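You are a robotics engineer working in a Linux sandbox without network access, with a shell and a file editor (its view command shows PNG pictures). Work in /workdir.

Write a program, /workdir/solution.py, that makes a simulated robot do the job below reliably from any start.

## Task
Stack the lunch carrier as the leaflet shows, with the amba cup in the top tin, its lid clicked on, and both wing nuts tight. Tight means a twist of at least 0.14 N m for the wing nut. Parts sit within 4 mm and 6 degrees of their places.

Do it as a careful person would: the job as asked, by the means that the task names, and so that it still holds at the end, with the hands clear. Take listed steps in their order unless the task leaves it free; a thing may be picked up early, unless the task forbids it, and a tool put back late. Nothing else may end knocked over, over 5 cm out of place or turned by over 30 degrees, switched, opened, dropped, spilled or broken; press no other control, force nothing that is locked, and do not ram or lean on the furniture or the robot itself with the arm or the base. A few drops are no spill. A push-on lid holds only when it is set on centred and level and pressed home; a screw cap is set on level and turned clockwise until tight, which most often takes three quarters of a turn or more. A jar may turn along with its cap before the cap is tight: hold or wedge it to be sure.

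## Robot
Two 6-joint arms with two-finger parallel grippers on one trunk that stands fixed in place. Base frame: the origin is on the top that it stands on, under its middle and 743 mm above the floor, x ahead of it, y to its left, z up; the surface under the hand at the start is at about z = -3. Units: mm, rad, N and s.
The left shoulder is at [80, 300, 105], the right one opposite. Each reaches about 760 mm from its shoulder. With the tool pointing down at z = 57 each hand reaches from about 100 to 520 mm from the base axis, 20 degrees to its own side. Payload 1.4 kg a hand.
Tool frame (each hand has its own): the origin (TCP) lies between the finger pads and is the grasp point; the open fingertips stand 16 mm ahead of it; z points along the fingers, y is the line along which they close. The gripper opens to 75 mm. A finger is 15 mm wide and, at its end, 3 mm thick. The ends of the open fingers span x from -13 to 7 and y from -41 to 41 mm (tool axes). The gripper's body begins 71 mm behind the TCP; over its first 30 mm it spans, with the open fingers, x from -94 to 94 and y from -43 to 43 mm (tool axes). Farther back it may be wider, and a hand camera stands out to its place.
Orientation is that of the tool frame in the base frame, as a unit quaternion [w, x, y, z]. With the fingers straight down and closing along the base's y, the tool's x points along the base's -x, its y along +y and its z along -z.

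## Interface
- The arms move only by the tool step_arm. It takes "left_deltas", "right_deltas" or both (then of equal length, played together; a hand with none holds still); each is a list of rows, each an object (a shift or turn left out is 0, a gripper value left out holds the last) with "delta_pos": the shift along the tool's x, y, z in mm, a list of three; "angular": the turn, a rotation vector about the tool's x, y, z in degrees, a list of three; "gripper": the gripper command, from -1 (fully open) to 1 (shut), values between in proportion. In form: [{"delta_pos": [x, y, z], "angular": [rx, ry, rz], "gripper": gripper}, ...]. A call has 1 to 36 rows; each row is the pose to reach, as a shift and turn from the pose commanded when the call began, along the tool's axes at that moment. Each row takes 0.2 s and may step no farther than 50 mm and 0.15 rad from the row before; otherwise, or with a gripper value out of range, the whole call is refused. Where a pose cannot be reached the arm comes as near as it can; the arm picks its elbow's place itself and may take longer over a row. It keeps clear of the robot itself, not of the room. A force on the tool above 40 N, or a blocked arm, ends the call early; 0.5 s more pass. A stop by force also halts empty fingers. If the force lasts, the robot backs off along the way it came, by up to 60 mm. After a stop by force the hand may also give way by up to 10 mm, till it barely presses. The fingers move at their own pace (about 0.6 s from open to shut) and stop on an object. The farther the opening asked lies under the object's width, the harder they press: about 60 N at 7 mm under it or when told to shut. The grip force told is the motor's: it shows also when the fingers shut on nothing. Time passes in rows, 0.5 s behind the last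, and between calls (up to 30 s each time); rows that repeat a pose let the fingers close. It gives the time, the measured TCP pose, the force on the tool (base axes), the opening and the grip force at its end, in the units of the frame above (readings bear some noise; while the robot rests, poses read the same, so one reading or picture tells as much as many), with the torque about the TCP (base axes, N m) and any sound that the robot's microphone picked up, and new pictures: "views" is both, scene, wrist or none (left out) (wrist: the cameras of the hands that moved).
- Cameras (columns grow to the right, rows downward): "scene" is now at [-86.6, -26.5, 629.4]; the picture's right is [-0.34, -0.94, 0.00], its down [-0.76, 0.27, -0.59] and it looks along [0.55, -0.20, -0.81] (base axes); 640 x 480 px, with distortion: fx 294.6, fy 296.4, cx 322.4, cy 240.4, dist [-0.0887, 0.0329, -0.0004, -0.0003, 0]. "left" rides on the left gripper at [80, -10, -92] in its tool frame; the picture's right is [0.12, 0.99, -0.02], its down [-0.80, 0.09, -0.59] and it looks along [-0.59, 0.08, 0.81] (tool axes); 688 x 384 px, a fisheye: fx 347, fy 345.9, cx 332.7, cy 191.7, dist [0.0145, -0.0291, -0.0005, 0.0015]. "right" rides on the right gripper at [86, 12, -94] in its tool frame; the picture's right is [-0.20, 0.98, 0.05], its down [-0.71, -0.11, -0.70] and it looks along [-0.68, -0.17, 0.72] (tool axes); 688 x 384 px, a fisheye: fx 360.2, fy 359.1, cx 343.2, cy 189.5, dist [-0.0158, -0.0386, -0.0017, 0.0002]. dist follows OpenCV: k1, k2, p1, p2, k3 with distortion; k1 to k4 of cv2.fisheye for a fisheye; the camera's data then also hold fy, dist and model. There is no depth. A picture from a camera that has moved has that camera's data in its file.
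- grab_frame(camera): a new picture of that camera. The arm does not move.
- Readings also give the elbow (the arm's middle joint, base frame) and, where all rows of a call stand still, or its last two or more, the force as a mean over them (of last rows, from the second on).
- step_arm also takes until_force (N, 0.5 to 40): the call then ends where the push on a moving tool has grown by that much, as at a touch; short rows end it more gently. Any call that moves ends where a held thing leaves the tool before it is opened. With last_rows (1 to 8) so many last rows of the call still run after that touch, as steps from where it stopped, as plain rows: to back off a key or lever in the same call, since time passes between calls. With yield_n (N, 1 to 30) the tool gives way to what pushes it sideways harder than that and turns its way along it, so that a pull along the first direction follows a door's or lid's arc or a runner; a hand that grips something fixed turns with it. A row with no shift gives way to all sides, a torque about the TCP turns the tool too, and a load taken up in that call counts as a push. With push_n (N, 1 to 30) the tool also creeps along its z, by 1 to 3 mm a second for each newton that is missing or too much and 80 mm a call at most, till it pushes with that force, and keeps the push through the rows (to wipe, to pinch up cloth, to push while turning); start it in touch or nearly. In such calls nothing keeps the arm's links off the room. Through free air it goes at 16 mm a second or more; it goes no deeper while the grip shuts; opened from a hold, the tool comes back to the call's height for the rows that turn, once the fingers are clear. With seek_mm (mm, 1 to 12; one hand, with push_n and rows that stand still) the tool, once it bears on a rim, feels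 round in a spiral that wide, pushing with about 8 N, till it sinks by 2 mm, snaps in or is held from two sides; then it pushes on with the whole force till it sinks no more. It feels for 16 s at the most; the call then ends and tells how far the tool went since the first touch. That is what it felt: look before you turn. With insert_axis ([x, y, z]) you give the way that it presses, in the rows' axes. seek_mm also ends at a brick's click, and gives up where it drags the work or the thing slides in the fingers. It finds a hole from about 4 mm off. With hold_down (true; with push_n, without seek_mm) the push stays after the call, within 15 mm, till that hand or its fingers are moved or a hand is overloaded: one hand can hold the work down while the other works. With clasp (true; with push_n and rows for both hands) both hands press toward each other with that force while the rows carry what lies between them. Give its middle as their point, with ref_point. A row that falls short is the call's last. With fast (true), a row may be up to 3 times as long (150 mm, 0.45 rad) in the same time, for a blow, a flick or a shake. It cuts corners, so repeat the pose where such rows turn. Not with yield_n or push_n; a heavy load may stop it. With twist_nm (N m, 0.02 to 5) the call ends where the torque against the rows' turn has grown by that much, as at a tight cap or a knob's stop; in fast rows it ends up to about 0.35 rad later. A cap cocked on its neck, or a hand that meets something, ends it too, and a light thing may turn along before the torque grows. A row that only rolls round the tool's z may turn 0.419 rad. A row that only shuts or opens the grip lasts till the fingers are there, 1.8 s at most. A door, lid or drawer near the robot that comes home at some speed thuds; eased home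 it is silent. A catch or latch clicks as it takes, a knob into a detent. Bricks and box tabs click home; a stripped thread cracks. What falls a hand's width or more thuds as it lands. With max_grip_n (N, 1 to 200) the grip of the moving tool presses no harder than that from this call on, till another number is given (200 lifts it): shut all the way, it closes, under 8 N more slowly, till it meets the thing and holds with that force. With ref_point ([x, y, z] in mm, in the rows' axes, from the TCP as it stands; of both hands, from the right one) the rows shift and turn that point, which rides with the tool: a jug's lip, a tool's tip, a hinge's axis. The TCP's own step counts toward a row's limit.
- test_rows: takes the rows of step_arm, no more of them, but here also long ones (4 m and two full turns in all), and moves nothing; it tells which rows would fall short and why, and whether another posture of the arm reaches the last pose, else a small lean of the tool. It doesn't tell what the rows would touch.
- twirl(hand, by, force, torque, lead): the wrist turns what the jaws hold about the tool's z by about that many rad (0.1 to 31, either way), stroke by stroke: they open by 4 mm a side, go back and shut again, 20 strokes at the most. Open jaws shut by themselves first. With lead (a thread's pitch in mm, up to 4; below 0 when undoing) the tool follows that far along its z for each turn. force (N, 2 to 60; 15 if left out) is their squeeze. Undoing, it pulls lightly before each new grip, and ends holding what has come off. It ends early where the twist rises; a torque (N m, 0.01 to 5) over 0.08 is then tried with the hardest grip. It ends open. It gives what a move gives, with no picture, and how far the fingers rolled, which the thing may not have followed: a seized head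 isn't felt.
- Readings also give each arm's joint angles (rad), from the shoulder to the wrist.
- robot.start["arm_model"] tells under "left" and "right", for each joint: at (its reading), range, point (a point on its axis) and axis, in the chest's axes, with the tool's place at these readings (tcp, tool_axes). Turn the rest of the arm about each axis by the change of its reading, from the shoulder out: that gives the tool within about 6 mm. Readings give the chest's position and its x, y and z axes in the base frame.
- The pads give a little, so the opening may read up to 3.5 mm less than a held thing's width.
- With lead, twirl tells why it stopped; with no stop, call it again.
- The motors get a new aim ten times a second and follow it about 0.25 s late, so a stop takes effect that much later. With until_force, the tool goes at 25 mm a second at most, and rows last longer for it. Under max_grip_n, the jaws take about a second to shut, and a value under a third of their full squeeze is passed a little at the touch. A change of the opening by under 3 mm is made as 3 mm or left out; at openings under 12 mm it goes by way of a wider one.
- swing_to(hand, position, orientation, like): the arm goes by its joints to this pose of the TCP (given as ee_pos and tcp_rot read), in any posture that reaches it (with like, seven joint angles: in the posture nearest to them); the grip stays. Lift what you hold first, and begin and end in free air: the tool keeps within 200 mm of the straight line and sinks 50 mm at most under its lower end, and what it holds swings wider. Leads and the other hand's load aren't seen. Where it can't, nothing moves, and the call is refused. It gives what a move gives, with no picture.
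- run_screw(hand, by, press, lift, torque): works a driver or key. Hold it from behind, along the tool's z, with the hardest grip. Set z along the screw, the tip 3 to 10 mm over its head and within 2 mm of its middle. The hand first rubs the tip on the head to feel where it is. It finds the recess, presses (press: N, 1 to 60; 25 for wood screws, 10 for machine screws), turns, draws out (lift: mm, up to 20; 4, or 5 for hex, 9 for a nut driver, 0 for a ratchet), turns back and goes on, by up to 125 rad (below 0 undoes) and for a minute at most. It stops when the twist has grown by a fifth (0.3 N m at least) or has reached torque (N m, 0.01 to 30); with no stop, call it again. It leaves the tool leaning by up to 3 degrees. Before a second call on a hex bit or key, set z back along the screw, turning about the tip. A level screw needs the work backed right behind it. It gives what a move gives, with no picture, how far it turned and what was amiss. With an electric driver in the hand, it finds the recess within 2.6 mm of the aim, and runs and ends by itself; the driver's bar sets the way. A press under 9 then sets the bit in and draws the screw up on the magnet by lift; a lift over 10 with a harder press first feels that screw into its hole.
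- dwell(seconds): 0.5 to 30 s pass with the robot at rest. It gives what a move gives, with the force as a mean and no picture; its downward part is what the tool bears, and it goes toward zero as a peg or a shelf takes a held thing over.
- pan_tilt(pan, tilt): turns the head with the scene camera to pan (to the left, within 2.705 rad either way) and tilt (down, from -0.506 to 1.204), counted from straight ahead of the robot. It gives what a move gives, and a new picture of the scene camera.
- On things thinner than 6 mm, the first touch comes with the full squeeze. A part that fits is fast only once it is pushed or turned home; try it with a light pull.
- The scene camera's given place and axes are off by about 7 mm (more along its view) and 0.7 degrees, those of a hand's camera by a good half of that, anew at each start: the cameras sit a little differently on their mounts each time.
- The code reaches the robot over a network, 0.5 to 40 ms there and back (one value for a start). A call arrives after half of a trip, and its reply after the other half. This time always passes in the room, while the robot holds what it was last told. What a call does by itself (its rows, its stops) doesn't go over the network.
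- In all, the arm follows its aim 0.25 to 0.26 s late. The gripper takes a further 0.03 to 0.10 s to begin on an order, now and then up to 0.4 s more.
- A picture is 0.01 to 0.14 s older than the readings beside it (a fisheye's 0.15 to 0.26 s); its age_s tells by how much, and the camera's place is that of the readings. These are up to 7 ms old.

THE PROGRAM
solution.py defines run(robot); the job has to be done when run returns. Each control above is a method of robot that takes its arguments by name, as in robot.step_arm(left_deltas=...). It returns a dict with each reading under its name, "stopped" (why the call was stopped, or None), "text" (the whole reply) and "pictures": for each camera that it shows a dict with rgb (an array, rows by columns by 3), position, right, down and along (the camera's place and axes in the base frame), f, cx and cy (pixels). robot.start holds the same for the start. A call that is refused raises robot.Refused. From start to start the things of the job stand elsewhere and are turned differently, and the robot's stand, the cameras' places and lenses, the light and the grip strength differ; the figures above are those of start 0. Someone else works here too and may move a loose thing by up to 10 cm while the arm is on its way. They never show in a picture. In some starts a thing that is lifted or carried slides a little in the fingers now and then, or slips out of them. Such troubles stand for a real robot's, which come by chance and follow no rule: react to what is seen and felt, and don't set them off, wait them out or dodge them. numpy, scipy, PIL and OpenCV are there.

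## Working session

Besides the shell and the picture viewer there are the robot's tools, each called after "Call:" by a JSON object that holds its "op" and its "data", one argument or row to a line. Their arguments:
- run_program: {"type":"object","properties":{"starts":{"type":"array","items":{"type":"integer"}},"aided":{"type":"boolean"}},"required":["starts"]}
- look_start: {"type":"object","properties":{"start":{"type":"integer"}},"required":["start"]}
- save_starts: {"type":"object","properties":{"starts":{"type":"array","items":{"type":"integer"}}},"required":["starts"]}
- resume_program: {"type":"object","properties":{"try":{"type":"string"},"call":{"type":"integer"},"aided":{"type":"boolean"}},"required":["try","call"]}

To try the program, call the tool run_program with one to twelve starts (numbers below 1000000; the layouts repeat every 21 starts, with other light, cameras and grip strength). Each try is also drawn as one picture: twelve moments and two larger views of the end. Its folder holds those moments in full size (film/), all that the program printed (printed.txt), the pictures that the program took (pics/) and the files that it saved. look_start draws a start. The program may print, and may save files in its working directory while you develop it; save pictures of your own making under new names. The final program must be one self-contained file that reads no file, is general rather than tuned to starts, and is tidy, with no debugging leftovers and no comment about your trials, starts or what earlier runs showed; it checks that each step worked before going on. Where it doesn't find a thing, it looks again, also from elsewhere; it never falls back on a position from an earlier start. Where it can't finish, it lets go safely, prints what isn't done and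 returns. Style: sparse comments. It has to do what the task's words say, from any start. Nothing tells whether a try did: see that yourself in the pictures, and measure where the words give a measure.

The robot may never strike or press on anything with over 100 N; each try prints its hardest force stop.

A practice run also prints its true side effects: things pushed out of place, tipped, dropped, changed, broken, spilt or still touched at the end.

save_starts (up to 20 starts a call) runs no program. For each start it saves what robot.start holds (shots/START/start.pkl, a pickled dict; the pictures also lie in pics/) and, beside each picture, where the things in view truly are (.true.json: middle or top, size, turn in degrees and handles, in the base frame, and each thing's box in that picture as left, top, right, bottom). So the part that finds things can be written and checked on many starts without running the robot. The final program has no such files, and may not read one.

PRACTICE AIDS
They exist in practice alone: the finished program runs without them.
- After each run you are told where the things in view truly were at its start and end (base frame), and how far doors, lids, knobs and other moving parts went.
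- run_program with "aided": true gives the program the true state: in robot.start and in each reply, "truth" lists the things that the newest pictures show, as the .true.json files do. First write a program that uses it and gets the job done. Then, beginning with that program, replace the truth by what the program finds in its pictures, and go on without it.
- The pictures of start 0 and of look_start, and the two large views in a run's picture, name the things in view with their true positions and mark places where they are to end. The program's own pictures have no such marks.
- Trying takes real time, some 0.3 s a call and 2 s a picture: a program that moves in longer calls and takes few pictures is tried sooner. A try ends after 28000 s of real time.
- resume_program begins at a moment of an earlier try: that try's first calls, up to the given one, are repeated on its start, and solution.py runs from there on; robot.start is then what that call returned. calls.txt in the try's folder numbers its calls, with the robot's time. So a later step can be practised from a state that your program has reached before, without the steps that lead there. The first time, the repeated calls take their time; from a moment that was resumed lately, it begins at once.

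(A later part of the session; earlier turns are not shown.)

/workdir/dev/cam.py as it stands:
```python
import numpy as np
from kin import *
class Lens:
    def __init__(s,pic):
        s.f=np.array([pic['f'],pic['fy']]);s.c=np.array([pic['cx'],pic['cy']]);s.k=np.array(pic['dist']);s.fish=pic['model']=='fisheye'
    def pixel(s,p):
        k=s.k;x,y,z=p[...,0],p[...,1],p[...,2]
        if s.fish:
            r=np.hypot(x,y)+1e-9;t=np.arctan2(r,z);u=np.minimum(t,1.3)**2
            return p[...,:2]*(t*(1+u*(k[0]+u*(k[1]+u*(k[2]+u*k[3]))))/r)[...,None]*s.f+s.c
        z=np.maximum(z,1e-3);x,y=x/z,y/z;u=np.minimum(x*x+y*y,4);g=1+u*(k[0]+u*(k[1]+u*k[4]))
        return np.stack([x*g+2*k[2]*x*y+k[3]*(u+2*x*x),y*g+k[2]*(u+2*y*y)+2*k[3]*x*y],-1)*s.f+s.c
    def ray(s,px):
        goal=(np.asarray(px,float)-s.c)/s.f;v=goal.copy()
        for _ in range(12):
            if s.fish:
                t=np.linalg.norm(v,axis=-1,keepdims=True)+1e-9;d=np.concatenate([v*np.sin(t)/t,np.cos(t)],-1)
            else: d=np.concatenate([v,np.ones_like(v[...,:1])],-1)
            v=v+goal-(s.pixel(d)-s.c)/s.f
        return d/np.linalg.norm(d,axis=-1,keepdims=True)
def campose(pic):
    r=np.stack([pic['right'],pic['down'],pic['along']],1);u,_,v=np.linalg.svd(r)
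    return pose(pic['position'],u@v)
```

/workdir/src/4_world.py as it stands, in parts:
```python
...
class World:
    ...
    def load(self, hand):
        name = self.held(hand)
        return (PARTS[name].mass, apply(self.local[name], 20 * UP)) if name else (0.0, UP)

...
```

```bash
cd /workdir/src; cat 9_job.py
```

```text
# The job

def awkwardness(site):
    """Under 4 where both hands can build the carrier and turn its nuts."""
    off = (site[..., :2, 3] - SWEET_SPOT) / (35, 50)
    return (off ** 2).sum(-1) + (wrap(bearing(site[..., :3, 0]) - np.pi / 2, np.pi) / 0.3) ** 2


class Job(Handler):
    TIGHT = 0.25
    STROKE_GAP = 44

    def __init__(self, robot):
        super().__init__(robot)
        self.twists, self.steadying = {name: [] for name in NUTS}, None

    def upright(self, name):
        place = self.world.pose(name)
        return pose(place[:3, 3], rot(2, bearing(place[:3, 0])))

    def seat(self, name):
        return pose(np.array([SEATS[name].x, 0, SEATS[name].z]) * self.world.scale)

    def goal(self, name, above=0.0):
        return raised(above) @ self.upright(SEATS[name].base) @ self.seat(name)

    def entry(self, name):
        return (SEATS[name].entry - SEATS[name].z) * self.world.scale

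    def hover(self, name):
        return self.entry(name) + (50 if name in ("cup", "lid") else 20)

    def seat_scores(self, name):
        return {hand: self.grip_scores(name, hand, self.goal(name), self.hover(name), True).max(-1) for hand in SIDE}

    def crowding(self, site):
        """What lies on this site, or so near that no hand could take it from beside the growing stack."""
        world, names = self.world, []
        with world.supposing():
            world.lay("frame", site[:3, 3], bearing(site[:3, 0]), 1, 0.01)
            for name in ("block", *SEATS):
                if name in world.parent:
                    gap = world.gap_between(name, "frame")
                    if gap < 10 or gap < 150 and name in SEATS and not self.at_hand(name, 18):
                        names.append(name)
                if name in SEATS:
                    world.put(name, SEATS[name].base, self.seat(name), spread(1, 0.01))
        return names

    def place_frame(self):
        """Have the frame stand between the arms, a rod toward each; make room there if need be."""
        world = self.world
        x, y, yaw = np.mgrid[270:381:22, -80:81:20, 1.12:2.1:0.225].reshape(3, -1)
        for _ in range(8):
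            sites = pose(np.c_[x, y, np.full(len(x), world.table)], rot(2, yaw))
            gaps = {name: PARTS["frame"].distance(apply(inv(sites) @ world.pose(name), PARTS[name].shell * world.scale)).min(-1)
                    for name in world.parent if name != "frame"}
            loose = [name for name in SEATS if name in gaps and self.at_hand(name, 18)]
            costs = awkwardness(sites) + sum(np.interp(gap, (19, 20, 80), (10, 1.5, 0)) * (1 if name in loose else 20)
                                             for name, gap in gaps.items())
            here, best = self.upright("frame"), costs.argmin()
            stays = awkwardness(here) < 4 and "block" not in self.crowding(here)
            in_the_way = self.crowding(here) if stays else [name for name in gaps if gaps[name][best] < 20]
            in_the_way = [name for name in in_the_way if name in loose]
            if in_the_way:
                self.fetch_away(in_the_way[0])
            elif stays:
                return
            else:
                sites, costs = (table[np.min(list(gaps.values()), 0) >= 20] for table in (sites, costs))
                stops = self.free_places("frame", (SWEET_SPOT + here[:2, 3]) / 2, 150)
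                self.shift("frame", np.vstack([sites, stops]), np.r_[200 - 2 * costs, 100 - awkwardness(stops)])
        raise Trouble("the frame finds no place")

    def fetch_away(self, name):
        self.persist(name, partial(self.stage, name, dict.fromkeys(SIDE, 0)))

    def guides(self, name):
        """The points of a part that have to meet the frame's."""
        if name in TINS + ("handle",):
            z = EAR_Z - EAR_HALF if name in TINS else 0
            return np.array([(ROD_X, 0, z), (-ROD_X, 0, z)]) * self.world.scale
        return np.zeros((1, 3))

    def offsets(self, name, place):
        guides = self.guides(name)
        return min((apply(self.world.pose(name), guides) - apply(place, ends) for ends in (guides, guides[::-1])),
                   key=np.linalg.norm)

    def sits(self, name):
        off = self.offsets(name, self.goal(name))
        level = self.world.pose(name)[2, 2] > np.cos(0.1)
        return level and norm(off[:, :2]).max() < 4 * len(off) and abs(off[:, 2].mean()) < 3.5

    def watch(self, hand, point, tools, elevation, sights=()):
        """Bring the other hand's camera to bear on the point while this hand passes through the tool poses."""
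        helper, world = OTHER[hand], self.world
        postures = world.joints(hand, tools)
        postures = np.vstack([postures[joint_room(postures) > -0.1], world.q[hand]])
        sights = [point - (tools[0] @ world.mount[hand])[:3, 3], *sights]
        with suppress(NoWay):
            self.rig.go_and_see(helper, point, 150, elevation, sights, postures)

    def study(self, name, hand, target, anew=False):
        """Look at the held part over its guides from two sides with the other hand, and leave that hand watching."""
        rig, world, entry, helper = self.rig, self.world, self.entry(name), OTHER[hand]
        low, high = (0.15, 0.55), (0.8, 1.2)
        sights = [target(0)[:3, 1]] * (len(self.guides(name)) - 1)
        world.doubt("frame", on_table(3, 0.03))
        world.doubt(name, spread(2, 0.04))
        for count, elevation in enumerate([high] if name in ("cup", "cap") else [low] * 4 if name in NUTS else [high, low]):
            tools = np.array([target(z) for z in (entry + 4, self.hover(name), entry / 2, 0)]) @ world.relative(hand, name)
            point = min(apply(target(entry + 9), self.guides(name)), key=lambda guide: norm(guide - arm_base(helper)))
            if anew or count and name in NUTS:
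                sights.append(point - world.camera(helper)[:3, 3])
            self.watch(hand, point, tools, elevation, sights)
            if rig.look(helper)[name] > 0.8 and count:
                break
        rig.look(hand)
        self.check_hold(name, hand)

    def align(self, name, hand, target):
        """Look and nudge until the held part's guides stand over their places; target gives the part's pose."""
        rig, world = self.rig, self.world
        centre = pose(self.guides(name).mean(0))
        tolerance = spread((0.5, 0.5, 1.5), (0.03, 0.03, 0.008 if len(self.guides(name)) > 1 else 0.2))
        for within in (*np.arange(0.8, 1.4, 0.05), 2, 3, 4):
            world.doubt(name, spread(0.15, 0.003))
            rig.look(hand, OTHER[hand])
            self.check_hold(name, hand)
            off = self.offsets(name, target())
            if norm(off[:, :2]).max() < within and np.abs(off[:, 2]).max() < within + 1.5:
                return
            rig.nudge(hand, step_between(world.pose(name) @ centre, target() @ centre),
                      (world.pose(name) @ centre)[:3, 3], tolerance)
        raise Trouble("the %s does not come over its place" % name)

    def present(self, name, hand):
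        """Hold the part just over its guides, in view of both hands. Gives its pose at any height over the seat."""
        rig, world = self.rig, self.world
        entry, start = self.entry(name), self.hover(name)
        spin = self.best_turn(name, hand, self.goal(name), GRIPS[name].seat_turns, (0, entry / 2, start))

        def target(above):
            return self.goal(name, above) @ spin

        for _ in range(3):
            rig.travel(hand, target(start) @ world.relative(hand, name))
            world.doubt("frame", on_table(3, 0.03))
            world.doubt(name, spread(2, 0.04))
            rig.look("scene", hand)
            self.check_hold(name, hand)
            if norm(self.offsets(name, target(start))).max() < 25:
                break
        self.study(name, hand, target)
        self.bring(name, hand, target(entry + 8), mm=6, learn=True)
        return target

    def entered(self, name, hand, target):
        self.world.doubt("frame", spread((0.5, 0.5, 0.1), 0.004))
        self.world.doubt(name, spread(0.5, 0.02))
        self.rig.look(hand, OTHER[hand])
        off = self.offsets(name, target(self.entry(name)))
        return off[:, 2].max() < -2.5 * (name != "lid") and norm(off[:, :2]).max() < 2 + 2 * len(off)

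    def feel_round(self, name, hand, place, radius):
        """Circle and twist a little while bearing lightly on the guides."""
        time = np.arange(33)
        size = np.interp(time, (0, 4, 28, 32), (0.5, 1.5, radius, 0))
        twist = 0.015 * (len(self.guides(name)) - 1) * size * np.sin(0.8 * time)
        places = pose(rot(2, 0.52 * time)[..., 0] * size[:, None]) @ place @ spun(twist)
        self.rig.follow(hand, self.world.joints(hand, places @ self.world.relative(hand, name)))

    def engage(self, name, hand, target, radius):
        """Try once to start the held part on its guides; tells whether it went on."""
        entry = self.entry(name)
        inside = max(entry - 7, -2)
        self.align(name, hand, partial(target, entry + 4))
        self.bring(name, hand, target(inside), mm=3)
        if not self.entered(name, hand, target):
            self.feel_round(name, hand, target(inside), radius)
        if name in NUTS and self.entered(name, hand, target):
            self.study(name, hand, target)
        return self.entered(name, hand, target)

    def insert(self, name, hand):
        rig, world = self.rig, self.world
        target, entry = self.present(name, hand), self.entry(name)
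        for attempt in range(7):
            if self.engage(name, hand, target, 2.8 + 1.5 * (attempt % 2)):
                break
            self.bring(name, hand, target(entry + 8), mm=5)
            if attempt % 2:
                self.study(name, hand, target, anew=True)
        else:
            raise Trouble("the %s does not go on" % name)
        for height in [*np.arange(entry - 25, 8, -25), 4, -2]:
            if height < entry - 9:
                self.bring(name, hand, target(height), mm=6)
                world.doubt("frame", spread((1, 1, 0.1), (0.005, 0.005, 0.02)))
                world.doubt(name, spread(0.5, 0.02))
                rig.look(hand, OTHER[hand])
        self.release(name, hand, SEATS[name].base)
        world.settle("frame", 2, 0.02)
        if name in NUTS:
            world.thread(name)
        rig.withdraw(hand, UP)
        rig.look(hand, OTHER[hand])
        if rig.heard("thud"):
            raise Trouble("the %s fell" % name)

    def stack(self, name):
        world = self.world
        if world.parent[name] != SEATS[name].base or not self.sits(name):
            if name == "cap":
                self.clear_cap()
            hand = self.take(name, self.seat_scores(name))
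            self.rig.face(self.goal(name)[:3, 3])
            self.rig.sounds = ""
            self.insert(name, hand)
        if not self.sits(name):
            raise Trouble("the %s does not sit in its place" % name)

    def clear_cap(self):
        """Take away a nut that lies on the cap, or in the way to it."""
        world = self.world
        for nut in (nut for nut in NUTS if world.parent.get(nut) == "table"):
            if world.on_cap(apply(world.pose(nut), 8 * UP)) or world.gap_between(nut, "cap") < 60 and not self.at_hand("cap"):
                self.fetch_away(nut)

    def press_cap(self):
        """Press the middle of the cap with the fingertips, harder and harder until it snaps on."""
        rig, world = self.rig, self.world
        headings, leans = np.arange(24) * np.pi / 12, np.arange(0, 0.8, 0.08)[:, None]
        tips = pose(9.4 * world.scale * UP, aim(headings, leans)) @ pose((-4, 0, -16))
        place = world.pose("cap")[:3, 3]
        hand = min(SIDE, key=lambda hand: norm(world.pose(hand)[:3, 3] - place))
        clear = np.min([self.space.fits(hand, pose(place + lift * UP) @ tips, 0.15, gap=14, skip=("cap", "cup"))
                        for lift in (0, 25)], 0)
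        tip = tips[np.unravel_index((np.minimum(clear, 10) - 20 * leans).argmax(), clear.shape)]

        def target(above):
            return pose(world.pose("cap")[:3, 3] + above * UP) @ tip

        rig.jaws(hand, 14)
        rig.travel(hand, target(25), margin=8)
        rig.look(hand, OTHER[hand])
        self.close_in(hand, partial(target, 5), (hand, OTHER[hand]))
        rig.slide(hand, target(-2), 3)
        for force in (8, 14, 20, 26, 32):
            snapped = rig.heard("snap", "click")
            rig.push(hand, -force * UP)
            if snapped:
                break
        rig.follow(hand, world.q[hand][None])
        rig.withdraw(hand, UP)
        world.doubt("cap", spread(2, 0.05))
        rig.look(hand, OTHER[hand])

    def close_cup(self):
        self.stack("cap")
        self.press_cap()
        if not self.rig.heard("snap", "click"):
            raise Trouble("the cap has not clicked on")

    def strokes(self, name, hand):
        """Grips on a nut by lean and by heading in steps of five degrees, and how far each can be turned."""
        headings, leans = -np.arange(72) * np.pi / 36, np.arange(0.4, 0.9, 0.08)[:, None]
        grips = pose(13 * self.world.scale * UP, aim(headings, leans)) @ raised(-9)
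        tools = self.upright(name) @ grips
        clear = self.space.fits(hand, tools, 0.07, gap=self.STROKE_GAP, skip=(name,)) > 1
        clear &= joint_room(self.world.joints(hand, raised(16) @ tools)) > 0.02
        return grips, np.cumprod([np.roll(clear, -i, 1) for i in range(25)], 0)[1:].sum(0) * np.pi / 36

    def steady(self, name):
        """Hold the carrier by an ear across from the nut, so that it cannot turn along. Tells the free hand."""
        rig, world = self.rig, self.world
        rig.park_both()
        hand = nearer_hand((world.pose("frame") - world.pose(name))[:3, 3])
        grips = spun(np.pi * (SEATS[name].x < 0)) @ EAR_GRIP.tools(world.scale)[:, 0]
        gap = EAR_GRIP.width + EAR_GRIP.spare
        clear = np.min([self.space.fits(hand, self.upright("frame") @ grips @ raised(-back), gap=gap) for back in (0, 45)], 0)
        grip = grips[(np.minimum(clear, 3) - EAR_GRIP.cost - self.space.rng.random(len(grips))).argmax()]

        def target(back):
            return self.upright("frame") @ grip @ raised(-back)

        rig.travel(hand, target(45), gap)
        self.watch(hand, target(-10)[:3, 3], np.array([target(0)]), (0.3, 0.9))
        for back in (22, 10):
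            world.doubt("frame", on_table(2, 0.03))
            rig.look(*SIDE)
            rig.slide(hand, target(back))
        self.close_in(hand, partial(target, 0), SIDE)
        self.steadying = hand
        if not 2 < rig.jaws(hand, 0, max_grip_n=EAR_GRIP.force) < EAR_GRIP.width + 5:
            raise Trouble("the fingers missed the carrier's ear")
        world.doubt("frame", on_table(2, 0.03))
        rig.look(*SIDE)
        rig.go_and_see(OTHER[hand], apply(world.pose(name), 10 * UP), 160, (0.4, 0.8))
        world.doubt(name, spread((0, 0, 1), (0, 0, 0.3)))
        rig.look(OTHER[hand])
        return OTHER[hand]

    def let_go(self):
        hand, self.steadying = self.steadying, None
        if hand:
            self.rig.jaws(hand, EAR_GRIP.width + EAR_GRIP.spare)
            self.rig.withdraw(hand, -self.world.pose(hand)[:3, 2])
            self.world.settle("frame", 3, 0.04)

    def wind(self, name, hand, axis, angle):
        """Turn the gripped nut clockwise, in steps that shorten as the twist grows. Tells whether it came tight."""
        rig, world, twists = self.rig, self.world, self.twists[name]
        start, done, high = inv(axis) @ world.pose(hand), 0.0, 0
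        while done < angle - 0.02 or high:
            limit = self.TIGHT + np.clip(np.median([0.09, *twists]), 0.06, 0.14)
            step = np.clip((limit - max([0, *twists[-2:]])) / 0.6, 0.06, 0.45)
            step = min(step, max(angle - done, 0.04))
            tools = axis @ spun(-np.linspace(done, done + step, int(step / 0.1) + 2)[1:]) @ start
            twists.append(rig.follow(hand, world.joints(hand, tools), rest=3)[hand + "_moment"][2])
            done, high = done + step, (high + 1) * (twists[-1] > limit)
            if high == 2:
                return True
        return False

    def stroke(self, name, hand):
        """Grip the nut across its wings or its hub and turn it on. Tells whether it came tight."""
        rig, world = self.rig, self.world
        grips, sweeps = (table[:, ::18] for table in self.strokes(name, hand))
        best = np.unravel_index((sweeps - 0.02 * np.arange(len(sweeps))[:, None]).argmax(), sweeps.shape)
        if sweeps[best] < 0.15:
            raise Trouble("no room to turn the %s" % name)
        start = raised(16) @ self.upright(name) @ grips[best]
        rig.travel(hand, start, self.STROKE_GAP, margin=5 if norm((start - world.pose(hand))[:3, 3]) < 25 else 15)
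        rig.look(hand)
        self.close_in(hand, lambda: self.upright(name) @ grips[best], (hand,))
        axis = self.upright(name)
        try:
            if rig.jaws(hand, 0, max_grip_n=200) < 7:
                world.doubt(name, spread((0, 0, 1), (0, 0, 0.5)))
                raise Trouble("the fingers missed the %s" % name)
            world.attach(name, hand, spread(1.5, 0.1))
            return self.wind(name, hand, axis, sweeps[best])
        finally:
            world.thread(name)
            rig.follow(hand, world.q[hand][None])
            rig.jaws(hand, self.STROKE_GAP)
            rig.withdraw(hand, UP, 16)
            world.doubt("frame", spread((2, 2, 0.3), (0.008, 0.008, 0.03)))
            rig.look(*SIDE)

    def tighten(self, name):
        """Run the nut down until two fresh grips in a row find it tight, on the handle."""
        if self.world.parent[name] != "frame":
            self.twists[name] = []
            self.stack(name)
        hand, tight = self.steady(name), 0
        for _ in range(45):
            tight = (tight + 1) * self.stroke(name, hand)
            if tight >= 2 and self.world.relative(name, "handle")[2, 3] < 7.5 + tight / 2:
                return self.let_go()
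        raise Trouble("the %s does not come tight" % name)

    def recover(self):
        """After trouble: find out what became of a held part, and clear the hands."""
        rig, world = self.rig, self.world
        self.let_go()
        for hand in SIDE:
            name = world.held(hand)
            off = norm((world.pose(name) - self.goal(name))[:2, 3]) if name in SEATS else np.inf
            if name and self.holds(name, hand):
                if off < 40:
                    rig.withdraw(hand, UP, (self.goal(name, self.entry(name) + 20) - world.pose(name))[2, 3])
                rig.park(OTHER[hand])
                self.put_aside(name, hand)
            elif name:
                if off < 8:
                    world.put(name, SEATS[name].base, self.seat(name), spread(3, (0.05, 0.05, 0.5)))
                else:
                    world.settle(name, 30, 0.5)
                rig.jaws(hand, self.opening(name) - 4)
                rig.withdraw(hand, -world.pose(hand)[:3, 2] if name == "frame" else UP)
        rig.park_both()
        self.sweep()

    def locate(self, name, trouble):
        """Make sure where the part is, before a step and after trouble with it."""
        world = self.world
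        if name in world.parent and world.parent[name] != "table":
            if not trouble or self.twists.get(name):
                return
            world.doubt(name, spread(2, 0.05))
            if any(self.inspect(self.goal(name, 15)[:3, 3], far, (0.6, 1.1))[name] > 0.8 for far in (160, 220)):
                return
        elif name in world.parent and not isinstance(trouble, Lost):
            self.rig.face(world.pose(name)[:3, 3])
            if name in SMALL:
                self.confirm(name)
            return
        self.search(name)

    def persist(self, name, action):
        """Do a step, starting it over from a fresh look where it goes wrong."""
        trouble, self.failed = None, []
        for _ in range(8):
            try:
                if trouble:
                    self.recover()
                self.locate(name, trouble)
                return action()
            except Trouble as error:
                trouble = error
        raise trouble

    def steps(self):
        yield "standing the frame within reach", "frame", self.place_frame
        for name in SEATS:
            yield "fitting the " + name, name, self.close_cup if name == "cap" else partial(self.stack, name)
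            if name in NUTS:
                yield "tightening the " + name, name, partial(self.tighten, name)


def run(robot):
    job = Job(robot)
    steps = list(job.steps())
    try:
        job.survey()
        while steps:
            job.persist(*steps[0][1:])
            steps.pop(0)
    except Trouble as trouble:
        print("Stopped: %s. Not done: %s." % (trouble, ", ".join(step[0] for step in steps)))
    with suppress(Trouble):
        job.recover()
```

```bash
cd /workdir/dev; cat label.py; wc synth.py train.py h.py e8.py
```

```text
"""label.py RUN... -> /tmp/data/real"""
from snap import *
from replay import Cache
import geo,phases
def statics(Z):
    o={}
    for s in Z:
        for t in s['truth'] or []:
            if t['name'] in('peg block','lunch carrier leaflet'): o[NAMES[t['name']]]=t
        s['static']=dict(o)
def make(sh,found):
    s=refit(sh,found);cam=sh['cam'];lens=s.lens[cam];lens.fish=lens.fisheye;lens.f=lens.focal;C=s.camera(cam);TH=[];names=[]
    for n in s.parent:
        if n!='block': TH.append(geo.Thing(n,geo.build(n.split()[-1]),s.pose(n),s.scale))
    for h in SIDE:
        q=read_joints(h,sh['reply']);TH+=[geo.Thing(h,geo.hand_model(s.gap[h],MOUNT[h],h==cam),s.pose(h)),geo.Thing('arm',geo.arm_model(h,q),np.eye(4))]
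    for n,t in sh['static'].items():
        T=pose(t['centre'],rot(2,np.radians(t['yaw'])));a,b,c=np.array(t['size'])/2
        if n=='block': TH.append(geo.Thing(n,([geo.box((-a,-b,-c),(a,b,c),'x')],[('block',[k*.8*a,0,0],[[k*x*a,0,0] for x in(.95,.76,.58)],24) for k in(1,-1)],[]),T))
        else: TH.append(geo.Thing(n,([geo.Hull([[x,y+d,z] for x in(-a,a) for y,z in((0,0),(1.18*c,2*c)) for d in(0,3)],'x')],[],[('board',np.linspace([-a,-.3,.5],[a,-.3,.5],100),3)]),T@pose((0,-b,-c))))
    owner,label,place,outline=s.model();pix,jac,zoom,ahead=s.project(cam,owner,place,s.x);sig=np.sqrt(((jac@s.cov)*jac).sum((1,2)))
    K,Cv=geo.labels(TH,lens,C,tuple(lens.size[::-1]));ins=ahead&(pix>0).all(1)&(pix<lens.size).all(1)
    q={n:np.median(sig[ins&(owner==n)]/np.maximum(zoom[ins&(owner==n)],1)) for n in set(owner[ins].tolist())}
    sure={n:q[n]<1.3 and(n in s.listed or s.seen.get(n,0)>1 or n==cam) for n in q}
    for k in K:
        if CLASSES[int(k[0])]=='block':
            if cam!='scene' and s.score<3: k[3]=.25
            continue
        m=np.nonzero((label==k[0])&(outline<0))[0];i=m[norm(pix[m]-k[1:3]).argmin()]
        if k[3]>.1 and not(sure.get(owner[i]) and sig[i]<2*max(zoom[i],1)): k[3]=.25;k[4]=max(k[4],3*sig[i]+8)
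    for c in range(5):
        m=Cv[:,0]==c;j=np.nonzero((label==21+c)&ahead)[0]
        if m.any() and len(j):
            ok=np.array([sure.get(o,False) for o in owner[j[cKDTree(pix[j]).query(Cv[m,1:3])[1]]]]);Cv[m,3]*=ok|(np.arange(m.sum())%2==0)
    if cam!='scene': m=Cv[:,0]==5;Cv[m,3]*=np.arange(m.sum())%2
    s.q=q;s.sure=sure;vis=[n for n in q if n in PARTS and n!='block']
    listed=[NAMES[t['name']] for t in sh['truth'] if NAMES.get(t['name']) in PARTS and t['name']!='peg block']
    s.good=max([t['tilt'] for t in sh['truth'] if t['name']=='carrier frame']+[0])<15 and len(listed)<=len(s.listed-{'block'}) and (s.score>1.5 or not vis) and 'board' in sh['static']
    return K,Cv,s
def prepare(run,until=1e9):
    global MOUNT
    Z=shots(run)
    if int(run.split('.')[0])>=30:
        from replay import replay
        for sh,(n,job,e,seen) in zip(Z+[None],replay(run,until,oracle=1)):
            w=job.world;assert n==sh['n'];sh['own']=dict(sh);sh.update(camera=w.camera(sh['cam']),poses={k:w.pose(k) for k in [*w.parent,*SIDE]},parent=dict(w.parent),scale=w.scale,table=w.table)
    statics(Z);r=next(events(run))[3];MOUNT={h:inv(fk(h,read_joints(h,r)))@camera_pose(r['pictures'][h]) for h in SIDE};return Z,Cache(run)
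def draw(im,K,Cv,z=1):
    im=cv2.resize((255*(im/255)**.75).astype(np.uint8),None,fx=z,fy=z,interpolation=cv2.INTER_CUBIC);P=lambda u:(((u+.5)*z-.5)*16).astype(int)
    for c in Cv[Cv[:,3]>0][::2]: cv2.circle(im,P(c[1:3]),6,(0,255,0),-1,cv2.LINE_AA,4)
    for k in K[K[:,3]>.1]: cv2.circle(im,P(k[1:3]),28,(255,0,0) if k[3]>.35 else (0,0,255),1,cv2.LINE_AA,4)
    return im
DIR=os.environ.get('DIR','real')
if __name__=='__main__':
  for run in sys.argv[1:]:
    Z,D=prepare(run);last={};n=bad=0;tag=os.path.basename(path(run))[:-4].replace('_start','.')
    for f in glob.glob('/tmp/data/%s/%s_*'%(DIR,tag)): os.remove(f)
    for sh in Z:
        cam=sh['cam'];V=inv(sh['camera']);key=np.concatenate([apply(V@sh['poses'].get(k,np.eye(4)),np.eye(3)*(12 if k in NUTS else 40)).ravel() for k in PARTS])
        old=last.setdefault(cam,[])
        if old and np.abs(np.array(old)-key).max(1).min()<(60 if cam=='scene' else 9): continue
        try: K,Cv,s=make(sh,D.get(sh['n'],cam,sh['pic']))
        except Exception as e: bad+=1;continue
        if not s.good: bad+=1;continue
        old.append(key);f='/tmp/data/%s/%s_%d'%(DIR,tag,sh['n']);np.save(f+'.npy',dec(sh['pic'])['rgb']);pickle.dump((K,Cv),open(f+'.lab','wb'));n+=1
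    D.save();phases.update(tag);print(run,len(Z),'kept',n,'bad',bad,flush=True)
  185   626 16317 synth.py
  101   336  8545 train.py
  145   600  8794 h.py
   29   100  1832 e8.py
  460  1662 35488 total
```

```bash
cd /workdir/dev; cat train.py | cut -c1-220
```

```text
import os;os.environ['OPENBLAS_NUM_THREADS']='1'
import sys,glob,pickle,time,cv2,multiprocessing as mp
from net import *
from scipy.spatial import cKDTree
cv2.setNumThreads(1)
WD=float(os.environ.get("WD",.2));EVERY=float(os.environ.get("EVERY",240))
MH=int(os.environ.get('MH',1));OW=float(os.environ.get('OW',1))
BN=int(os.environ.get('BN',0));HL=float(os.environ.get('HL',1));MB=8 if BN else 4
N=192;n=N//4;CELL=np.stack(np.meshgrid(np.arange(n),np.arange(n)),-1).reshape(-1,2)*4+1.5
PW=np.array([1.5,1.5,1.5,1.5,1.5,2,1,1.5,2,2,1,1,2,2,2,2.5,1.5,2.5,.25,.5,.3])
PHASE=dict(insert=2,nutinsert=4,nutpick=3,pick=1.5,scene=1.5,tighten=.7,other=1.3)
FOCUS=dict(insert=[4,5,9],nutinsert=[5,15,16,17],nutpick=[13,15,16,17],scene=[13,15])
def targets(K,C):
    t=np.zeros((n*n,NO),F4);w=np.ones((n*n,NO),F4);w[:,NP:]=.3;O=[np.zeros((0,5))]
    K=K[(K[:,3]>.1)&(K[:,1:3]>-25).all(1)&(K[:,1:3]<N+25).all(1)]
    for c in np.unique(K[:,0]).astype(int):
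        k=K[K[:,0]==c];sg=np.clip(.12*k[:,4],2.2,7);v=k[:,None,1:3]-CELL;d=np.sqrt((v*v).sum(-1));pos=(k[:,3]>.35)&(k[:,1:3]>-1).all(1)&(k[:,1:3]<N).all(1)
        if (~pos).any(): w[(d[~pos]<np.where(k[:,3]==.25,np.maximum(k[:,4],8),2.6*sg)[~pos,None]).any(0),c]=0
        if pos.any():
            v,d,sg=v[pos],d[pos],sg[pos];i=d.argmin(0);a=np.arange(n*n);dd=d[i,a];s=sg[i];t[:,c]=np.exp(-np.maximum(dd-1.2,0)**2/2/s**2);m=dd<2.5*s;w[m,c]=(2.2/s[m])**1.3
            j=np.nonzero(dd<np.maximum(4.2,1.2*s))[0];O.append(np.c_[j,np.full(len(j),c),v[i[j],j],1.6/np.maximum(np.bincount(i[j])[i[j]],3)])
    if len(C)>1:
        ins=((C[:,1:3]>-40)&(C[:,1:3]<N+40)).all(1);j=np.nonzero((C[:-1,4]>0)&(C[:-1,0]==C[1:,0])&(ins[:-1]|ins[1:])&(C[:-1,3]+C[1:,3]>0))[0]
        for c in np.unique(C[j,0]).astype(int):
            i=j[C[j,0]==c];a=C[i,1:3];e=C[i+1,1:3]-a;L=np.linalg.norm(e,axis=1)+1e-6;m=np.minimum(L//2+1,40).astype(int);r=np.repeat(np.arange(len(i)),m)
            P=a[r]+e[r]*((np.arange(len(r))-np.repeat(np.cumsum(m)-m,m)+.5)/m[r])[:,None];d,q=cKDTree(P).query(CELL,distance_upper_bound=7);x=np.nonzero(d<7)[0];q=q[x];u=(e/L[:,None])[r[q]]
            v=P[q]-CELL[x];al=(v*u).sum(1);v-=u*np.clip(al,-1.2,1.2)[:,None];d=np.linalg.norm(v,axis=1);good=(C[i,3]+C[i+1,3]==2)[r[q]]
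            t[x,NP+c]=np.exp(-np.maximum(d-1,0)**2/2/1.9**2);w[x[~good],NP+c]=0;g=good&(d<3.3);O.append(np.c_[x[g],np.full(g.sum(),NP+c),v[g],np.full(g.sum(),.05)])
    return t,w,np.concatenate(O)
class Feed:
    def __init__(s,seed,real):
        s.rng=np.random.default_rng(seed);s.real=real;s.buf=[];s.t=0;z=s.rng.normal(size=(600,600,3)).astype(F4);s.noise=[]
        for b in(.01,.5,.8,1.2):
            for mono in(0,.6,1.5):
                x=cv2.GaussianBlur(z+mono*z[::-1,::-1,:1],(0,0),b);s.noise.append(x/x.std())
    def fill(s):
        rng=s.rng;U=rng.uniform
        if time.time()>s.t: s.files=[glob.glob('/tmp/data/%s/*.lab'%d) for d in('syn','real')];s.t=time.time()+240;P=pickle.load(open('/tmp/data/phases.pkl','rb'));s.ph=[P.get(f[15:-4],'other') for f in s.files[1]];s.cum
        real=rng.random()<s.real;i=np.searchsorted(s.cum,U(0,s.cum[-1])) if real else rng.integers(len(s.files[0]));f=s.files[int(real)][i];pw=PW.copy()
        if real: pw[FOCUS.get(s.ph[i],[])]*=2.5
        try: K,C=pickle.load(open(f,'rb'));im=np.load(f[:-3]+'npy')
        except Exception: return
        H,W=im.shape[:2];mean=im[::4,::4].mean();vis=K[(K[:,3]>.35)&(K[:,1:3]>0).all(1)&(K[:,1:3]<[W,H]).all(1)]
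        for _ in range(3):
            if len(vis) and rng.random()<.85: p=pw[vis[:,0].astype(int)]*np.clip(vis[:,4]/8,.6,2);c=vis[rng.choice(len(vis),p=p/p.sum()),1:3]+U(-75,75,2)
            else: c=U(0,1,2)*[W,H]
            c=np.clip(c,70,[W-70,H-70]);z=np.exp(U(-.25,.25));a=(np.pi if W==688 else 0)+(rng.normal()*.2 if rng.random()<.75 or W==640 else U(0,6.3))
            A=z*np.array([[np.cos(a),-np.sin(a)],[np.sin(a),np.cos(a)]])*[rng.choice([-1,1]),1]
            if rng.random()<.3: A=np.diag([rng.choice([-1.,1]),-1 if W==688 else 1]);z=1
            b=(N-1)/2-A@c
            if z==1: b=b.round()
            x=cv2.warpAffine(im,np.c_[A,b],(N,N),flags=cv2.INTER_CUBIC).astype(F4);q=.5 if real else 1
            sat=U(1-.4*q,1.2);x=cv2.transform(x/F4(mean),((sat*np.eye(3)+(1-sat)/3+rng.normal(size=(3,3))*.015)*np.exp(rng.normal(size=(3,1))*.045)).astype(F4))
            x=cv2.pow(np.maximum(x,0),float(np.exp(rng.normal()*.16*q)));x*=cv2.resize(np.exp(rng.normal(size=(5,5))*U(0,.14*q)).astype(F4),(N,N),interpolation=cv2.INTER_CUBIC)[...,None]
            m=mean*np.exp(rng.normal()*.2*q);hz=U(0,.12*q);x=(x*F4(1-hz)+F4(hz))*F4(m)
            if not real or rng.random()<.4: x=cv2.GaussianBlur(x,(0,0),U(.25,1.2*q+.1))
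            if not real or rng.random()<.5: i,j=rng.integers(400,size=2);x+=s.noise[rng.integers(12)][i:i+N,j:j+N]*F4(U(.6,2.3)**2*q)
            if rng.random()<.5*q: x+=(x-cv2.GaussianBlur(x,(0,0),U(.8,1.8)))*F4(U(0,1))
            x=np.clip(x,0,255).astype(np.uint8);k=K.copy();k[:,1:3]=K[:,1:3]@A.T+b;k[:,4]*=z;cc=C.copy();cc[:,1:3]=C[:,1:3]@A.T+b
            s.buf.append((x,m*np.exp(rng.normal()*.08),k,cc))
    def get(s):
        while len(s.buf)<200: s.fill()
        x,m,k,c=s.buf.pop(s.rng.integers(len(s.buf)));return (2*np.sqrt(x.astype(F4)/F4(m+5))-2,*targets(k,c))
def ns(g):
    x=g/(np.linalg.norm(g)+1e-9);tr=x.shape[0]>x.shape[1]
    if tr: x=x.T
    for _ in range(5): a=x@x.T;x=3.4445*x+(-4.775*a+2.0315*a@a)@x
    return x.T if tr else x
def quantise(flat,levels):
    """-> integer codes and one step per column"""
    out={}
    for nm,w in views(flat).items():
        st=(np.sqrt((w[:-1]**2).mean(0))/(levels*(1 if w.size>9000 else 4))+1e-5).astype(np.float16);out[nm]=(np.clip(np.round(w[:-1]/st),-127,127),st)
    return out
def work(i,arrs,name,secs,lr0,real,t0,levels):
    flat,mom,var=[np.frombuffer(a,F4) for a in arrs];loc=flat.copy();net=Net(loc,BN);feed=Feed([i,int(t0)],real);g=np.zeros(SIZE,F4);D=views(g);W=views(flat);M=views(mom);V=views(var);acc=np.zeros(8);step=0;last=time.tim
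    while (x:=(time.time()-t0)/secs)<1:
        loc[:]=flat;g[:]=0;B=4 if x<.6 else 7
        if levels:
            for nm,(q,st) in quantise(loc,levels).items(): net.W[nm][:-1]=q*st
        for _ in range(B*4//MB):
            im,t,w,O=zip(*[feed.get() for _ in range(MB)]);o=net.forward(np.stack(im));t=np.concatenate(t);w=np.concatenate(w);O=np.concatenate([a+[k*n*n,0,0,0,0] for k,a in enumerate(O)])
            p=1/(1+np.exp(-np.clip(o,-20,20)));e=p-t;dh=w*e*(np.abs(e)+.08)*F4(2.5);cell,cls=O[:,0].astype(int),O[:,1].astype(int);y=net.offsets(cell,cls)
            er=y[:,:2]*3-O[:,2:4];r=np.sqrt((er*er).sum(1)+.02);b=np.exp(np.clip(y[:,2],-3,3));ww=O[:,4]/np.clip(b,.35,3)**.5
            do=np.c_[ww[:,None]*er/r[:,None]*1.5,O[:,4]*np.clip(1-r/b,-4,1)*.4];net.backward(dh,cell,cls,(OW*do).astype(F4),D);pt=cls<NP;l=w*e*e
            acc+=[l[:,:NP].sum(),(w*t*t)[:,:NP].sum(),l[:,NP:].sum(),(w*t*t)[:,NP:].sum(),(r*O[:,4])[pt].sum(),O[pt,4].sum(),r[~pt].sum(),(~pt).sum()]
        step+=1;g/=B;nr=np.linalg.norm(g);gn=nr if gn is None else .97*gn+.03*min(nr,3*gn);g*=min(1,1.5*gn/nr)/gn;lr=lr0*min(1,step/100,(1-x)/.7+.01);mom*=.93;mom+=.07*g;var*=.99;var+=.01*g*g
        for nm,w in W.items():
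            ad=M[nm]/(np.sqrt(V[nm]/(1-.99**(2*step)))+1e-8)
            if MH or nm not in('heat','off'): ad[:-1]=ns(.93*M[nm][:-1]+.07*D[nm][:-1])*(.2*max(w.shape)**.5)
            w[:-1]*=1-lr*(WD if nm not in("heat","off","h") else WD/5);ad[-1]*=2 if BN else .5;ad*=HL if nm in('heat','off','h') else 1;w-=F4(lr)*ad
        if i==0: ema+=(flat-ema)/min(step,700)
        if i==0 and time.time()>last+EVERY: last=time.time();np.save('/workdir/nets/'+name+'_ema',ema);print('%.2f step %d heat %.3f curve %.3f pt %.2f cv %.2f'%(x,step,*(acc[::2]/acc[1::2])),flush=True);acc[:]=0;np.save
    if i==0: np.save('/workdir/nets/'+name+'_raw',flat);np.save('/workdir/nets/'+name,net.folded() if BN else flat)
if __name__=='__main__':
    name,start,secs,lr,real,procs=sys.argv[1:7];levels=float(sys.argv[7]) if len(sys.argv)>7 else 0
    arrs=[mp.RawArray('f',SIZE) for _ in range(3)];flat=np.frombuffer(arrs[0],F4)
    if start=='-': init(flat)
    else: flat[:]=np.load('/workdir/nets/%s.npy'%start)
    P=[mp.Process(target=work,args=(i,arrs,name,float(secs),float(lr),float(real),time.time(),levels)) for i in range(int(procs))]
    [p.start() for p in P];[p.join() for p in P]
```

```bash
cd /workdir/dev; cat snap.py | cut -c1-240; cat replay.py | cut -c1-240; grep -n 'geo' synth.py | head -5 | cut -c1-200; python3 - <<'EOF'
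import glob,pickle,numpy as np,collections
from sol import CLASSES
F=sorted(glob.glob('/tmp/data/real/03[01]*.lab'))[::7]
K=[];Cs=[]
for f in F:
    k,c=pickle.load(open(f,'rb'));K.append(k);Cs.append(c)
K=np.vstack(K);print(len(F),K.shape,K.dtype,Cs[0].dtype)
for c in range(21):
    k=K[K[:,0]==c];k=k[(k[:,1]>0)&(k[:,1]<640)&(k[:,2]>0)&(k[:,2]<384)]
    print(CLASSES[c],len(k),sorted(collections.Counter(k[:,3].astype(float).round(2).tolist()).most_common(12)))
print([collections.Counter(c[:,0].tolist()) for c in Cs[:3]])
EOF
```

```text
"""Free fit of one logged picture against the truth."""
from logs import *
from h import NAMES,MID
import sol
RAW_SEE=sys.modules['h']._see
class Snap(World):
    def __init__(s,shot,found,cam_sigma):
        s.cam=shot['cam'];s.lens={s.cam:Lens({**shot['pic'],'rgb':np.zeros((480,640,0) if s.cam=='scene' else (384,688,0))})};s.detect=lambda *a:found
        s.gap={h:shot['reply'][h+'_finger_gap'] for h in SIDE};s.parent=dict(shot['parent']);s.local=dict(shot['poses']);s.C=shot['camera'];s.board_points=np.zeros((0,3))
        b={'scale':[.002],'table':[.1],'cam':cam_sigma,'shake':np.ones(6)};s.listed=set()
        for n,T in s.local.items():
            if n in SIDE: b[n]=spread(1.5,.01) if n==s.cam else spread(5,.03);continue
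            c=apply(T,MID[n]*shot['scale']*UP);t=[t for t in shot['truth'] if NAMES.get(t['name'])==n.split()[-1] and norm(c-t['centre'])<(12 if n=='block' else 2.5)]
            if t: s.listed.add(n);k=.003 if t[0]['tilt']==0 else .03;b[n]=spread(.35,(k,k,.006))
            else: b[n]=spread(3,.03)
            if n=='block': b[n]=spread(6,.1)
        ends=np.cumsum([len(v) for v in b.values()]);s.slot={k:slice(e-len(v),e) for (k,v),e in zip(b.items(),ends)}
        s.x=np.zeros(ends[-1]);s.x[:2]=shot['scale'],shot['table'];s.cov=np.diag(np.concatenate(list(b.values()))**2)
    def camera(s,name,x=None):
        x=s.x if x is None else x
        return s.C@shifted(pose(),x[...,s.slot['cam']])
    def pose(s,name,x=None):
        x=s.x if x is None else x
        if name==s.cam: return s.camera(name,x)@inv(s.C)@shifted(s.local[name],x[...,s.slot[name]])
        M=raised(MID.get(name,0)*s.scale);return shifted(s.local[name]@M,x[...,s.slot[name]])@inv(M)
    def discover(s,*a): pass
    def reconsider(s,*a): pass
    def fit(s): s.seen=RAW_SEE(s,s.cam,s.pic);return s
def refit(shot,found):
    best=None
    for k in (1,3,8):
        sh=shot
        for it in range(2):
            s=Snap(sh,found,spread(3,.015)*(k if it==0 else 1));s.pic={**shot['pic'],'rgb':None};s.fit();sh={**sh,'camera':s.camera(s.cam),'poses':{**sh['poses'],**({s.cam:s.pose(s.cam)} if s.cam in SIDE else {})}}
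        s.score=sum(s.seen.values());s.shot=sh
        if best is None or s.score>best.score+.5: best=s
        if k==1 and s.score>7: break
    return best
def detections(run,Z,tag='a'):
    f='/tmp/data/det/%s_%s.pkl'%(run,tag);os.makedirs('/tmp/data/det',exist_ok=True)
    if os.path.exists(f): return pickle.load(open(f,'rb'))
    D=Detector();o={s['n']:D(dec(s['pic'])['rgb'],s['cam']!='scene') for s in Z};pickle.dump(o,open(f,'wb'));return o
if __name__=='__main__':
  import time
  for run in sys.argv[1:]:
    t=time.time();Z=shots(run);F=detections(run,Z);print(len(Z),time.time()-t);out=[]
    for sh in Z:
        if sh['cam']=='scene': continue
        s=refit(sh,F[sh['n']]);c=s.slot['cam'];prior=np.diag(1/spread(3,.015)**2);info=np.linalg.inv(s.cov[c,c])-prior
        out.append(dict(n=sh['n'],cam=sh['cam'],C0=s.C,x=s.x[c],info=info,grad=(info+prior)@s.x[c],score=s.score,parts=sum(v>1 for v in s.seen.values()),told=camera_pose(sh['pic']),reply={k:v for k,v in sh['reply'].items() if k not in('pict
    pickle.dump(out,open('/tmp/data/det/%s_cams.pkl'%run,'wb'));print(time.time()-t)
"""Re-runs the filter over a logged run. replay(run, until, oracle) yields (n, world, event)."""
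from logs import *
import h,types,hashlib
from h import S
TAG=hashlib.md5(WEIGHTS.encode()).hexdigest()[:6]
class Cache:
    def __init__(s,run):
        s.f='/tmp/data/det/%s_%s.pkl'%(os.path.basename(path(run))[:-4],TAG);s.d=pickle.load(open(s.f,'rb')) if os.path.exists(s.f) else {};s.D=Detector();s.new=0
    def get(s,n,cam,pic):
        if n not in s.d: s.d[n]=s.D(dec(pic)['rgb'],cam!='scene').astype(np.float32);s.new+=1
        return s.d[n].astype(float)
    def save(s):
        if s.new: pickle.dump(s.d,open(s.f,'wb'));s.new=0
def replay(run,until=1e9,oracle=0,out=os.devnull):
    tap=S.tap=types.SimpleNamespace(n=-1,t=0,truth=[],dump=lambda *a:None);S.out=open(out,'w');S.oracle=oracle;C=Cache(run);S.inner=0
    try:
        for e in events(run):
            if e[0]=='call':
                if tap.n>=until: break
                tap.n+=1;r=e[3];tap.t=r.get('t',0)
                if r['pictures']: tap.truth=r.get('truth') or []
                if tap.n==0:
                    job=Job(types.SimpleNamespace(start={**r,'pictures':{c:dec(p) for c,p in r['pictures'].items()}}));w=job.world
                    w.detect=lambda *a:C.get(tap.n,e[1],r['pictures'][e[1]])
            elif e[0]=='op':
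                try: getattr(w,e[1])(*((r,) if e[1]=='read' else e[2]))
                except KeyError: pass
            elif e[0]=='see':
                seen=w.see(e[1],r['pictures'][e[1]])
                P=e[2]['poses'];d=lambda a,b:min(norm((w.pose(a)-P[b])[:3,3]),60) if a in w.parent and b in P else 60
                if d(*NUTS)+d(*NUTS[::-1])<sum(d(n,n) for n in NUTS)-20:
                    a,b=NUTS;i=np.arange(len(w.x));i[w.slot[a]],i[w.slot[b]]=i[w.slot[b]].copy(),i[w.slot[a]].copy();w.x=w.x[i];w.cov=w.cov[i][:,i]
                    for D in('parent','local'): setattr(w,D,{{a:b,b:a}.get(k,k):v for k,v in getattr(w,D).items()})
                if tap.n in(4,14): job.space.find_board();job.space.widen()
                yield tap.n,job,e,seen
    finally: C.save()
def at(run,n,oracle=1):
    for _,job,_,_ in replay(run,n,oracle): pass
    return job
3:from geo import *
903 (27404, 5) float32 float32
red 406 [(0.0, 175), (0.06, 27), (0.11, 30), (0.17, 27), (0.25, 10), (0.44, 11), (0.5, 8), (0.56, 11), (0.61, 25), (0.67, 20), (0.78, 12), (0.83, 21)]
green 440 [(0.0, 238), (0.06, 20), (0.11, 15), (0.17, 13), (0.39, 17), (0.44, 10), (0.5, 11), (0.56, 14), (0.61, 22), (0.67, 18), (0.72, 13), (0.78, 10)]
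blue 527 [(0.0, 254), (0.06, 27), (0.11, 46), (0.17, 9), (0.25, 13), (0.44, 14), (0.5, 10), (0.56, 18), (0.67, 30), (0.72, 18), (0.78, 17), (0.83, 31)]
cream 572 [(0.0, 59), (0.06, 35), (0.11, 37), (0.17, 52), (0.22, 47), (0.28, 43), (0.5, 37), (0.56, 41), (0.61, 38), (0.67, 26), (0.72, 26), (0.78, 46)]
ear 3682 [(0.0, 1126), (0.12, 51), (0.25, 148), (0.38, 199), (0.5, 142), (0.62, 183), (0.75, 192), (0.88, 1061), (1.0, 580)]
tip 1203 [(0.0, 434), (0.25, 35), (0.33, 34), (0.67, 63), (1.0, 637)]
foot 617 [(0.0, 213), (0.2, 14), (0.25, 7), (0.4, 19), (0.6, 38), (0.8, 104), (1.0, 222)]
frame 300 [(0.0, 215), (0.07, 17), (0.14, 16), (0.21, 7), (0.29, 4), (0.43, 2), (0.64, 3), (0.71, 5), (0.79, 2), (0.86, 4), (0.93, 11), (1.0, 9)]
knob 499 [(0.0, 49), (0.14, 18), (0.21, 32), (0.25, 16), (0.29, 38), (0.36, 66), (0.43, 51), (0.5, 42), (0.79, 17), (0.86, 29), (0.93, 43), (1.0, 59)]
eye 961 [(0.0, 160), (0.12, 11), (0.25, 57), (0.38, 25), (0.5, 36), (0.62, 100), (0.75, 116), (0.88, 169), (1.0, 287)]
gripend 978 [(0.0, 294), (0.25, 29), (0.33, 22), (0.67, 34), (1.0, 599)]
grip 489 [(0.0, 42), (0.09, 11), (0.18, 14), (0.25, 20), (0.36, 19), (0.45, 50), (0.55, 24), (0.64, 48), (0.73, 35), (0.82, 55), (0.91, 51), (1.0, 113)]
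cup 519 [(0.0, 321), (0.08, 5), (0.17, 3), (0.25, 8), (0.33, 5), (0.42, 5), (0.5, 5), (0.58, 10), (0.67, 8), (0.83, 6), (0.92, 6), (1.0, 134)]
cap 557 [(0.0, 303), (0.25, 18), (0.38, 5), (0.44, 6), (0.5, 6), (0.62, 6), (0.69, 8), (0.75, 19), (0.81, 20), (0.88, 23), (0.94, 26), (1.0, 106)]
well 538 [(0.0, 350), (0.1, 15), (0.2, 13), (0.3, 21), (0.4, 11), (0.5, 25), (0.6, 31), (0.7, 16), (0.8, 14), (0.9, 8), (1.0, 34)]
nut 1066 [(0.0, 252), (0.17, 22), (0.25, 23), (0.33, 21), (0.5, 35), (0.67, 78), (0.83, 75), (1.0, 560)]
wing 2136 [(0.0, 579), (0.2, 66), (0.25, 36), (0.4, 30), (0.6, 52), (0.8, 101), (1.0, 1272)]
hub 1067 [(0.0, 272), (0.2, 11), (0.25, 16), (0.4, 13), (0.6, 55), (0.8, 81), (1.0, 619)]
finger 2802 [(0.0, 1236), (0.25, 773), (0.33, 18), (0.67, 16), (1.0, 759)]
block 935 [(0.0, 316), (0.25, 29), (0.33, 20), (0.67, 34), (1.0, 536)]
corner 0 []
[Counter({0.0: 388, 1.0: 220, 5.0: 100, 2.0: 97, 3.0: 65, 4.0: 65}), Counter({0.0: 388, 1.0: 220, 2.0: 168, 5.0: 100, 3.0: 65, 4.0: 65}), Counter({0.0: 388, 1.0: 220, 2.0: 169, 5.0: 100, 3.0: 65, 4.0: 65})]
```

```bash
cd /workdir/dev; ls geo.py; sed -n 1,30p h.py | cut -c1-200; sed -n 1,12p synth.py | cut -c1-250; grep -n "build(\|hand_model\|arm_model\|cast(\|labels(" synth.py | cut -c1-220
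```

```text
"""Dev harness: taps the robot, traces the job, compares with the truth."""
import os;os.environ['OPENBLAS_NUM_THREADS']='1'
import sys,pickle,time,functools,traceback,types
import sol
from sol import *
np.set_printoptions(precision=1,suppress=True,linewidth=190)
NAMES={'red stew tin':'red','green dolma tin':'green','blue rice tin':'blue','cream salad tin':'cream','carrier frame':'frame','steel carrier lid':'lid','carrier handle':'handle','amba cup':'cup','yel
MID={'frame':110.35,'lid':15,'handle':25.5,'cup':13.5,'cap':4.7,'nut':9.2,'second nut':9.2,'block':16,**dict.fromkeys(TINS,23)}
class S: trouble=0;oracle=0;inner=0;tap=None;job=None;depth=0;out=None;t0=time.time()
def log(*a):
    if S.out is None: S.out=open('trace.txt','w')
    print('%4d %6.1f'%(S.tap.n,S.tap.t),'.'*S.depth+' '.join(map(str,a)).replace('\n',''),file=S.out,flush=True)
class Tap:
    def __init__(s,robot):
        s.r=robot;s.start=robot.start;s.Refused=robot.Refused;s.n=0;s.t=0;s.truth=[];s.all={};S.tap=s;s.run=os.path.basename(os.getcwd())
        os.makedirs('/tmp/data/logs',exist_ok=True);s.f=open('/tmp/data/logs/%s.pkl'%s.run,'wb');s.take('start',{},robot.start)
    def dump(s,*e): pickle.dump(e,s.f);s.f.flush()
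    def take(s,name,kw,r):
        import cv2
        s.t=r.get('t',s.t)
        if r.get('pictures'):
            s.truth=r.get('truth') or [];s.all.update({NAMES[t['name']]:t for t in s.truth if t['name'] in NAMES})
        e=dict(r);e['pictures']={c:{**p,'rgb':cv2.imencode('.png',p['rgb'],[cv2.IMWRITE_PNG_COMPRESSION,1])[1]} for c,p in (r.get('pictures') or {}).items()}
        s.dump('call',name,kw,e);return r
    def __getattr__(s,name):
        def f(**kw):
            s.n+=1
            if s.n>int(open("/tmp/data/LIMIT").read()) or os.path.exists('/tmp/data/STOP'): raise SystemError('call limit')
            try: r=getattr(s.r,name)(**kw)
            except s.Refused as e: log('REFUSED',name,e);raise
import os;os.environ['OPENBLAS_NUM_THREADS']='1'
import sys,pickle,time
from geo import *
from cam import *
cv2.setNumThreads(1)
r0=np.random.default_rng(0)
def noise(n,s):
    x=np.fft.ifft2(np.fft.fft2(r0.normal(size=(n,n)))*np.exp(-(np.fft.fftfreq(n)[:,None]**2+np.fft.fftfreq(n)**2)*(2*np.pi*s)**2/2)).real;return (x/x.std()).astype(F4)
NZ=noise(512,2.5)
def look(tex,u,v):
    n=len(u);pad=-n%1000;f=lambda x:np.r_[x,np.zeros(pad)].astype(F4).reshape(-1,1000)
    o=cv2.remap(tex,f(u%tex.shape[1]),f(v%tex.shape[0]),cv2.INTER_LINEAR,borderMode=cv2.BORDER_WRAP);return o.reshape(n+pad,*tex.shape[2:])[:n]
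91:    for nn,Tn in pos.items(): TH.append(Thing(nn,build(nn.rstrip('01'),rng),Tn,k))
92:    for h,(q,gap) in hands.items(): TH+=[Thing('hand',hand_model(gap,cams[h][1],h==cam),fk(h,q)),Thing('arm',arm_model(h,q),np.eye(4))]
123:        Z,N,TI,MI,SI=cast(TH,o,D,mats);j=np.nonzero(TI<0)[0];d=D[j]@W[:3,:3].astype(F4);oo=apply(inv(W),o)
165:        TH,lens,T,z0,W=scene(rng);shape=(384,688) if lens.fish else (480,640);K,C=labels(TH,lens,T,shape)
166:        d=(lens.ray(rng.random((150,2))*shape[::-1])@T[:3,:3].T).astype(F4);Z=cast(TH,T[:3,3],d)[0]ls: cannot access 'geo.py': No such file or directory
```

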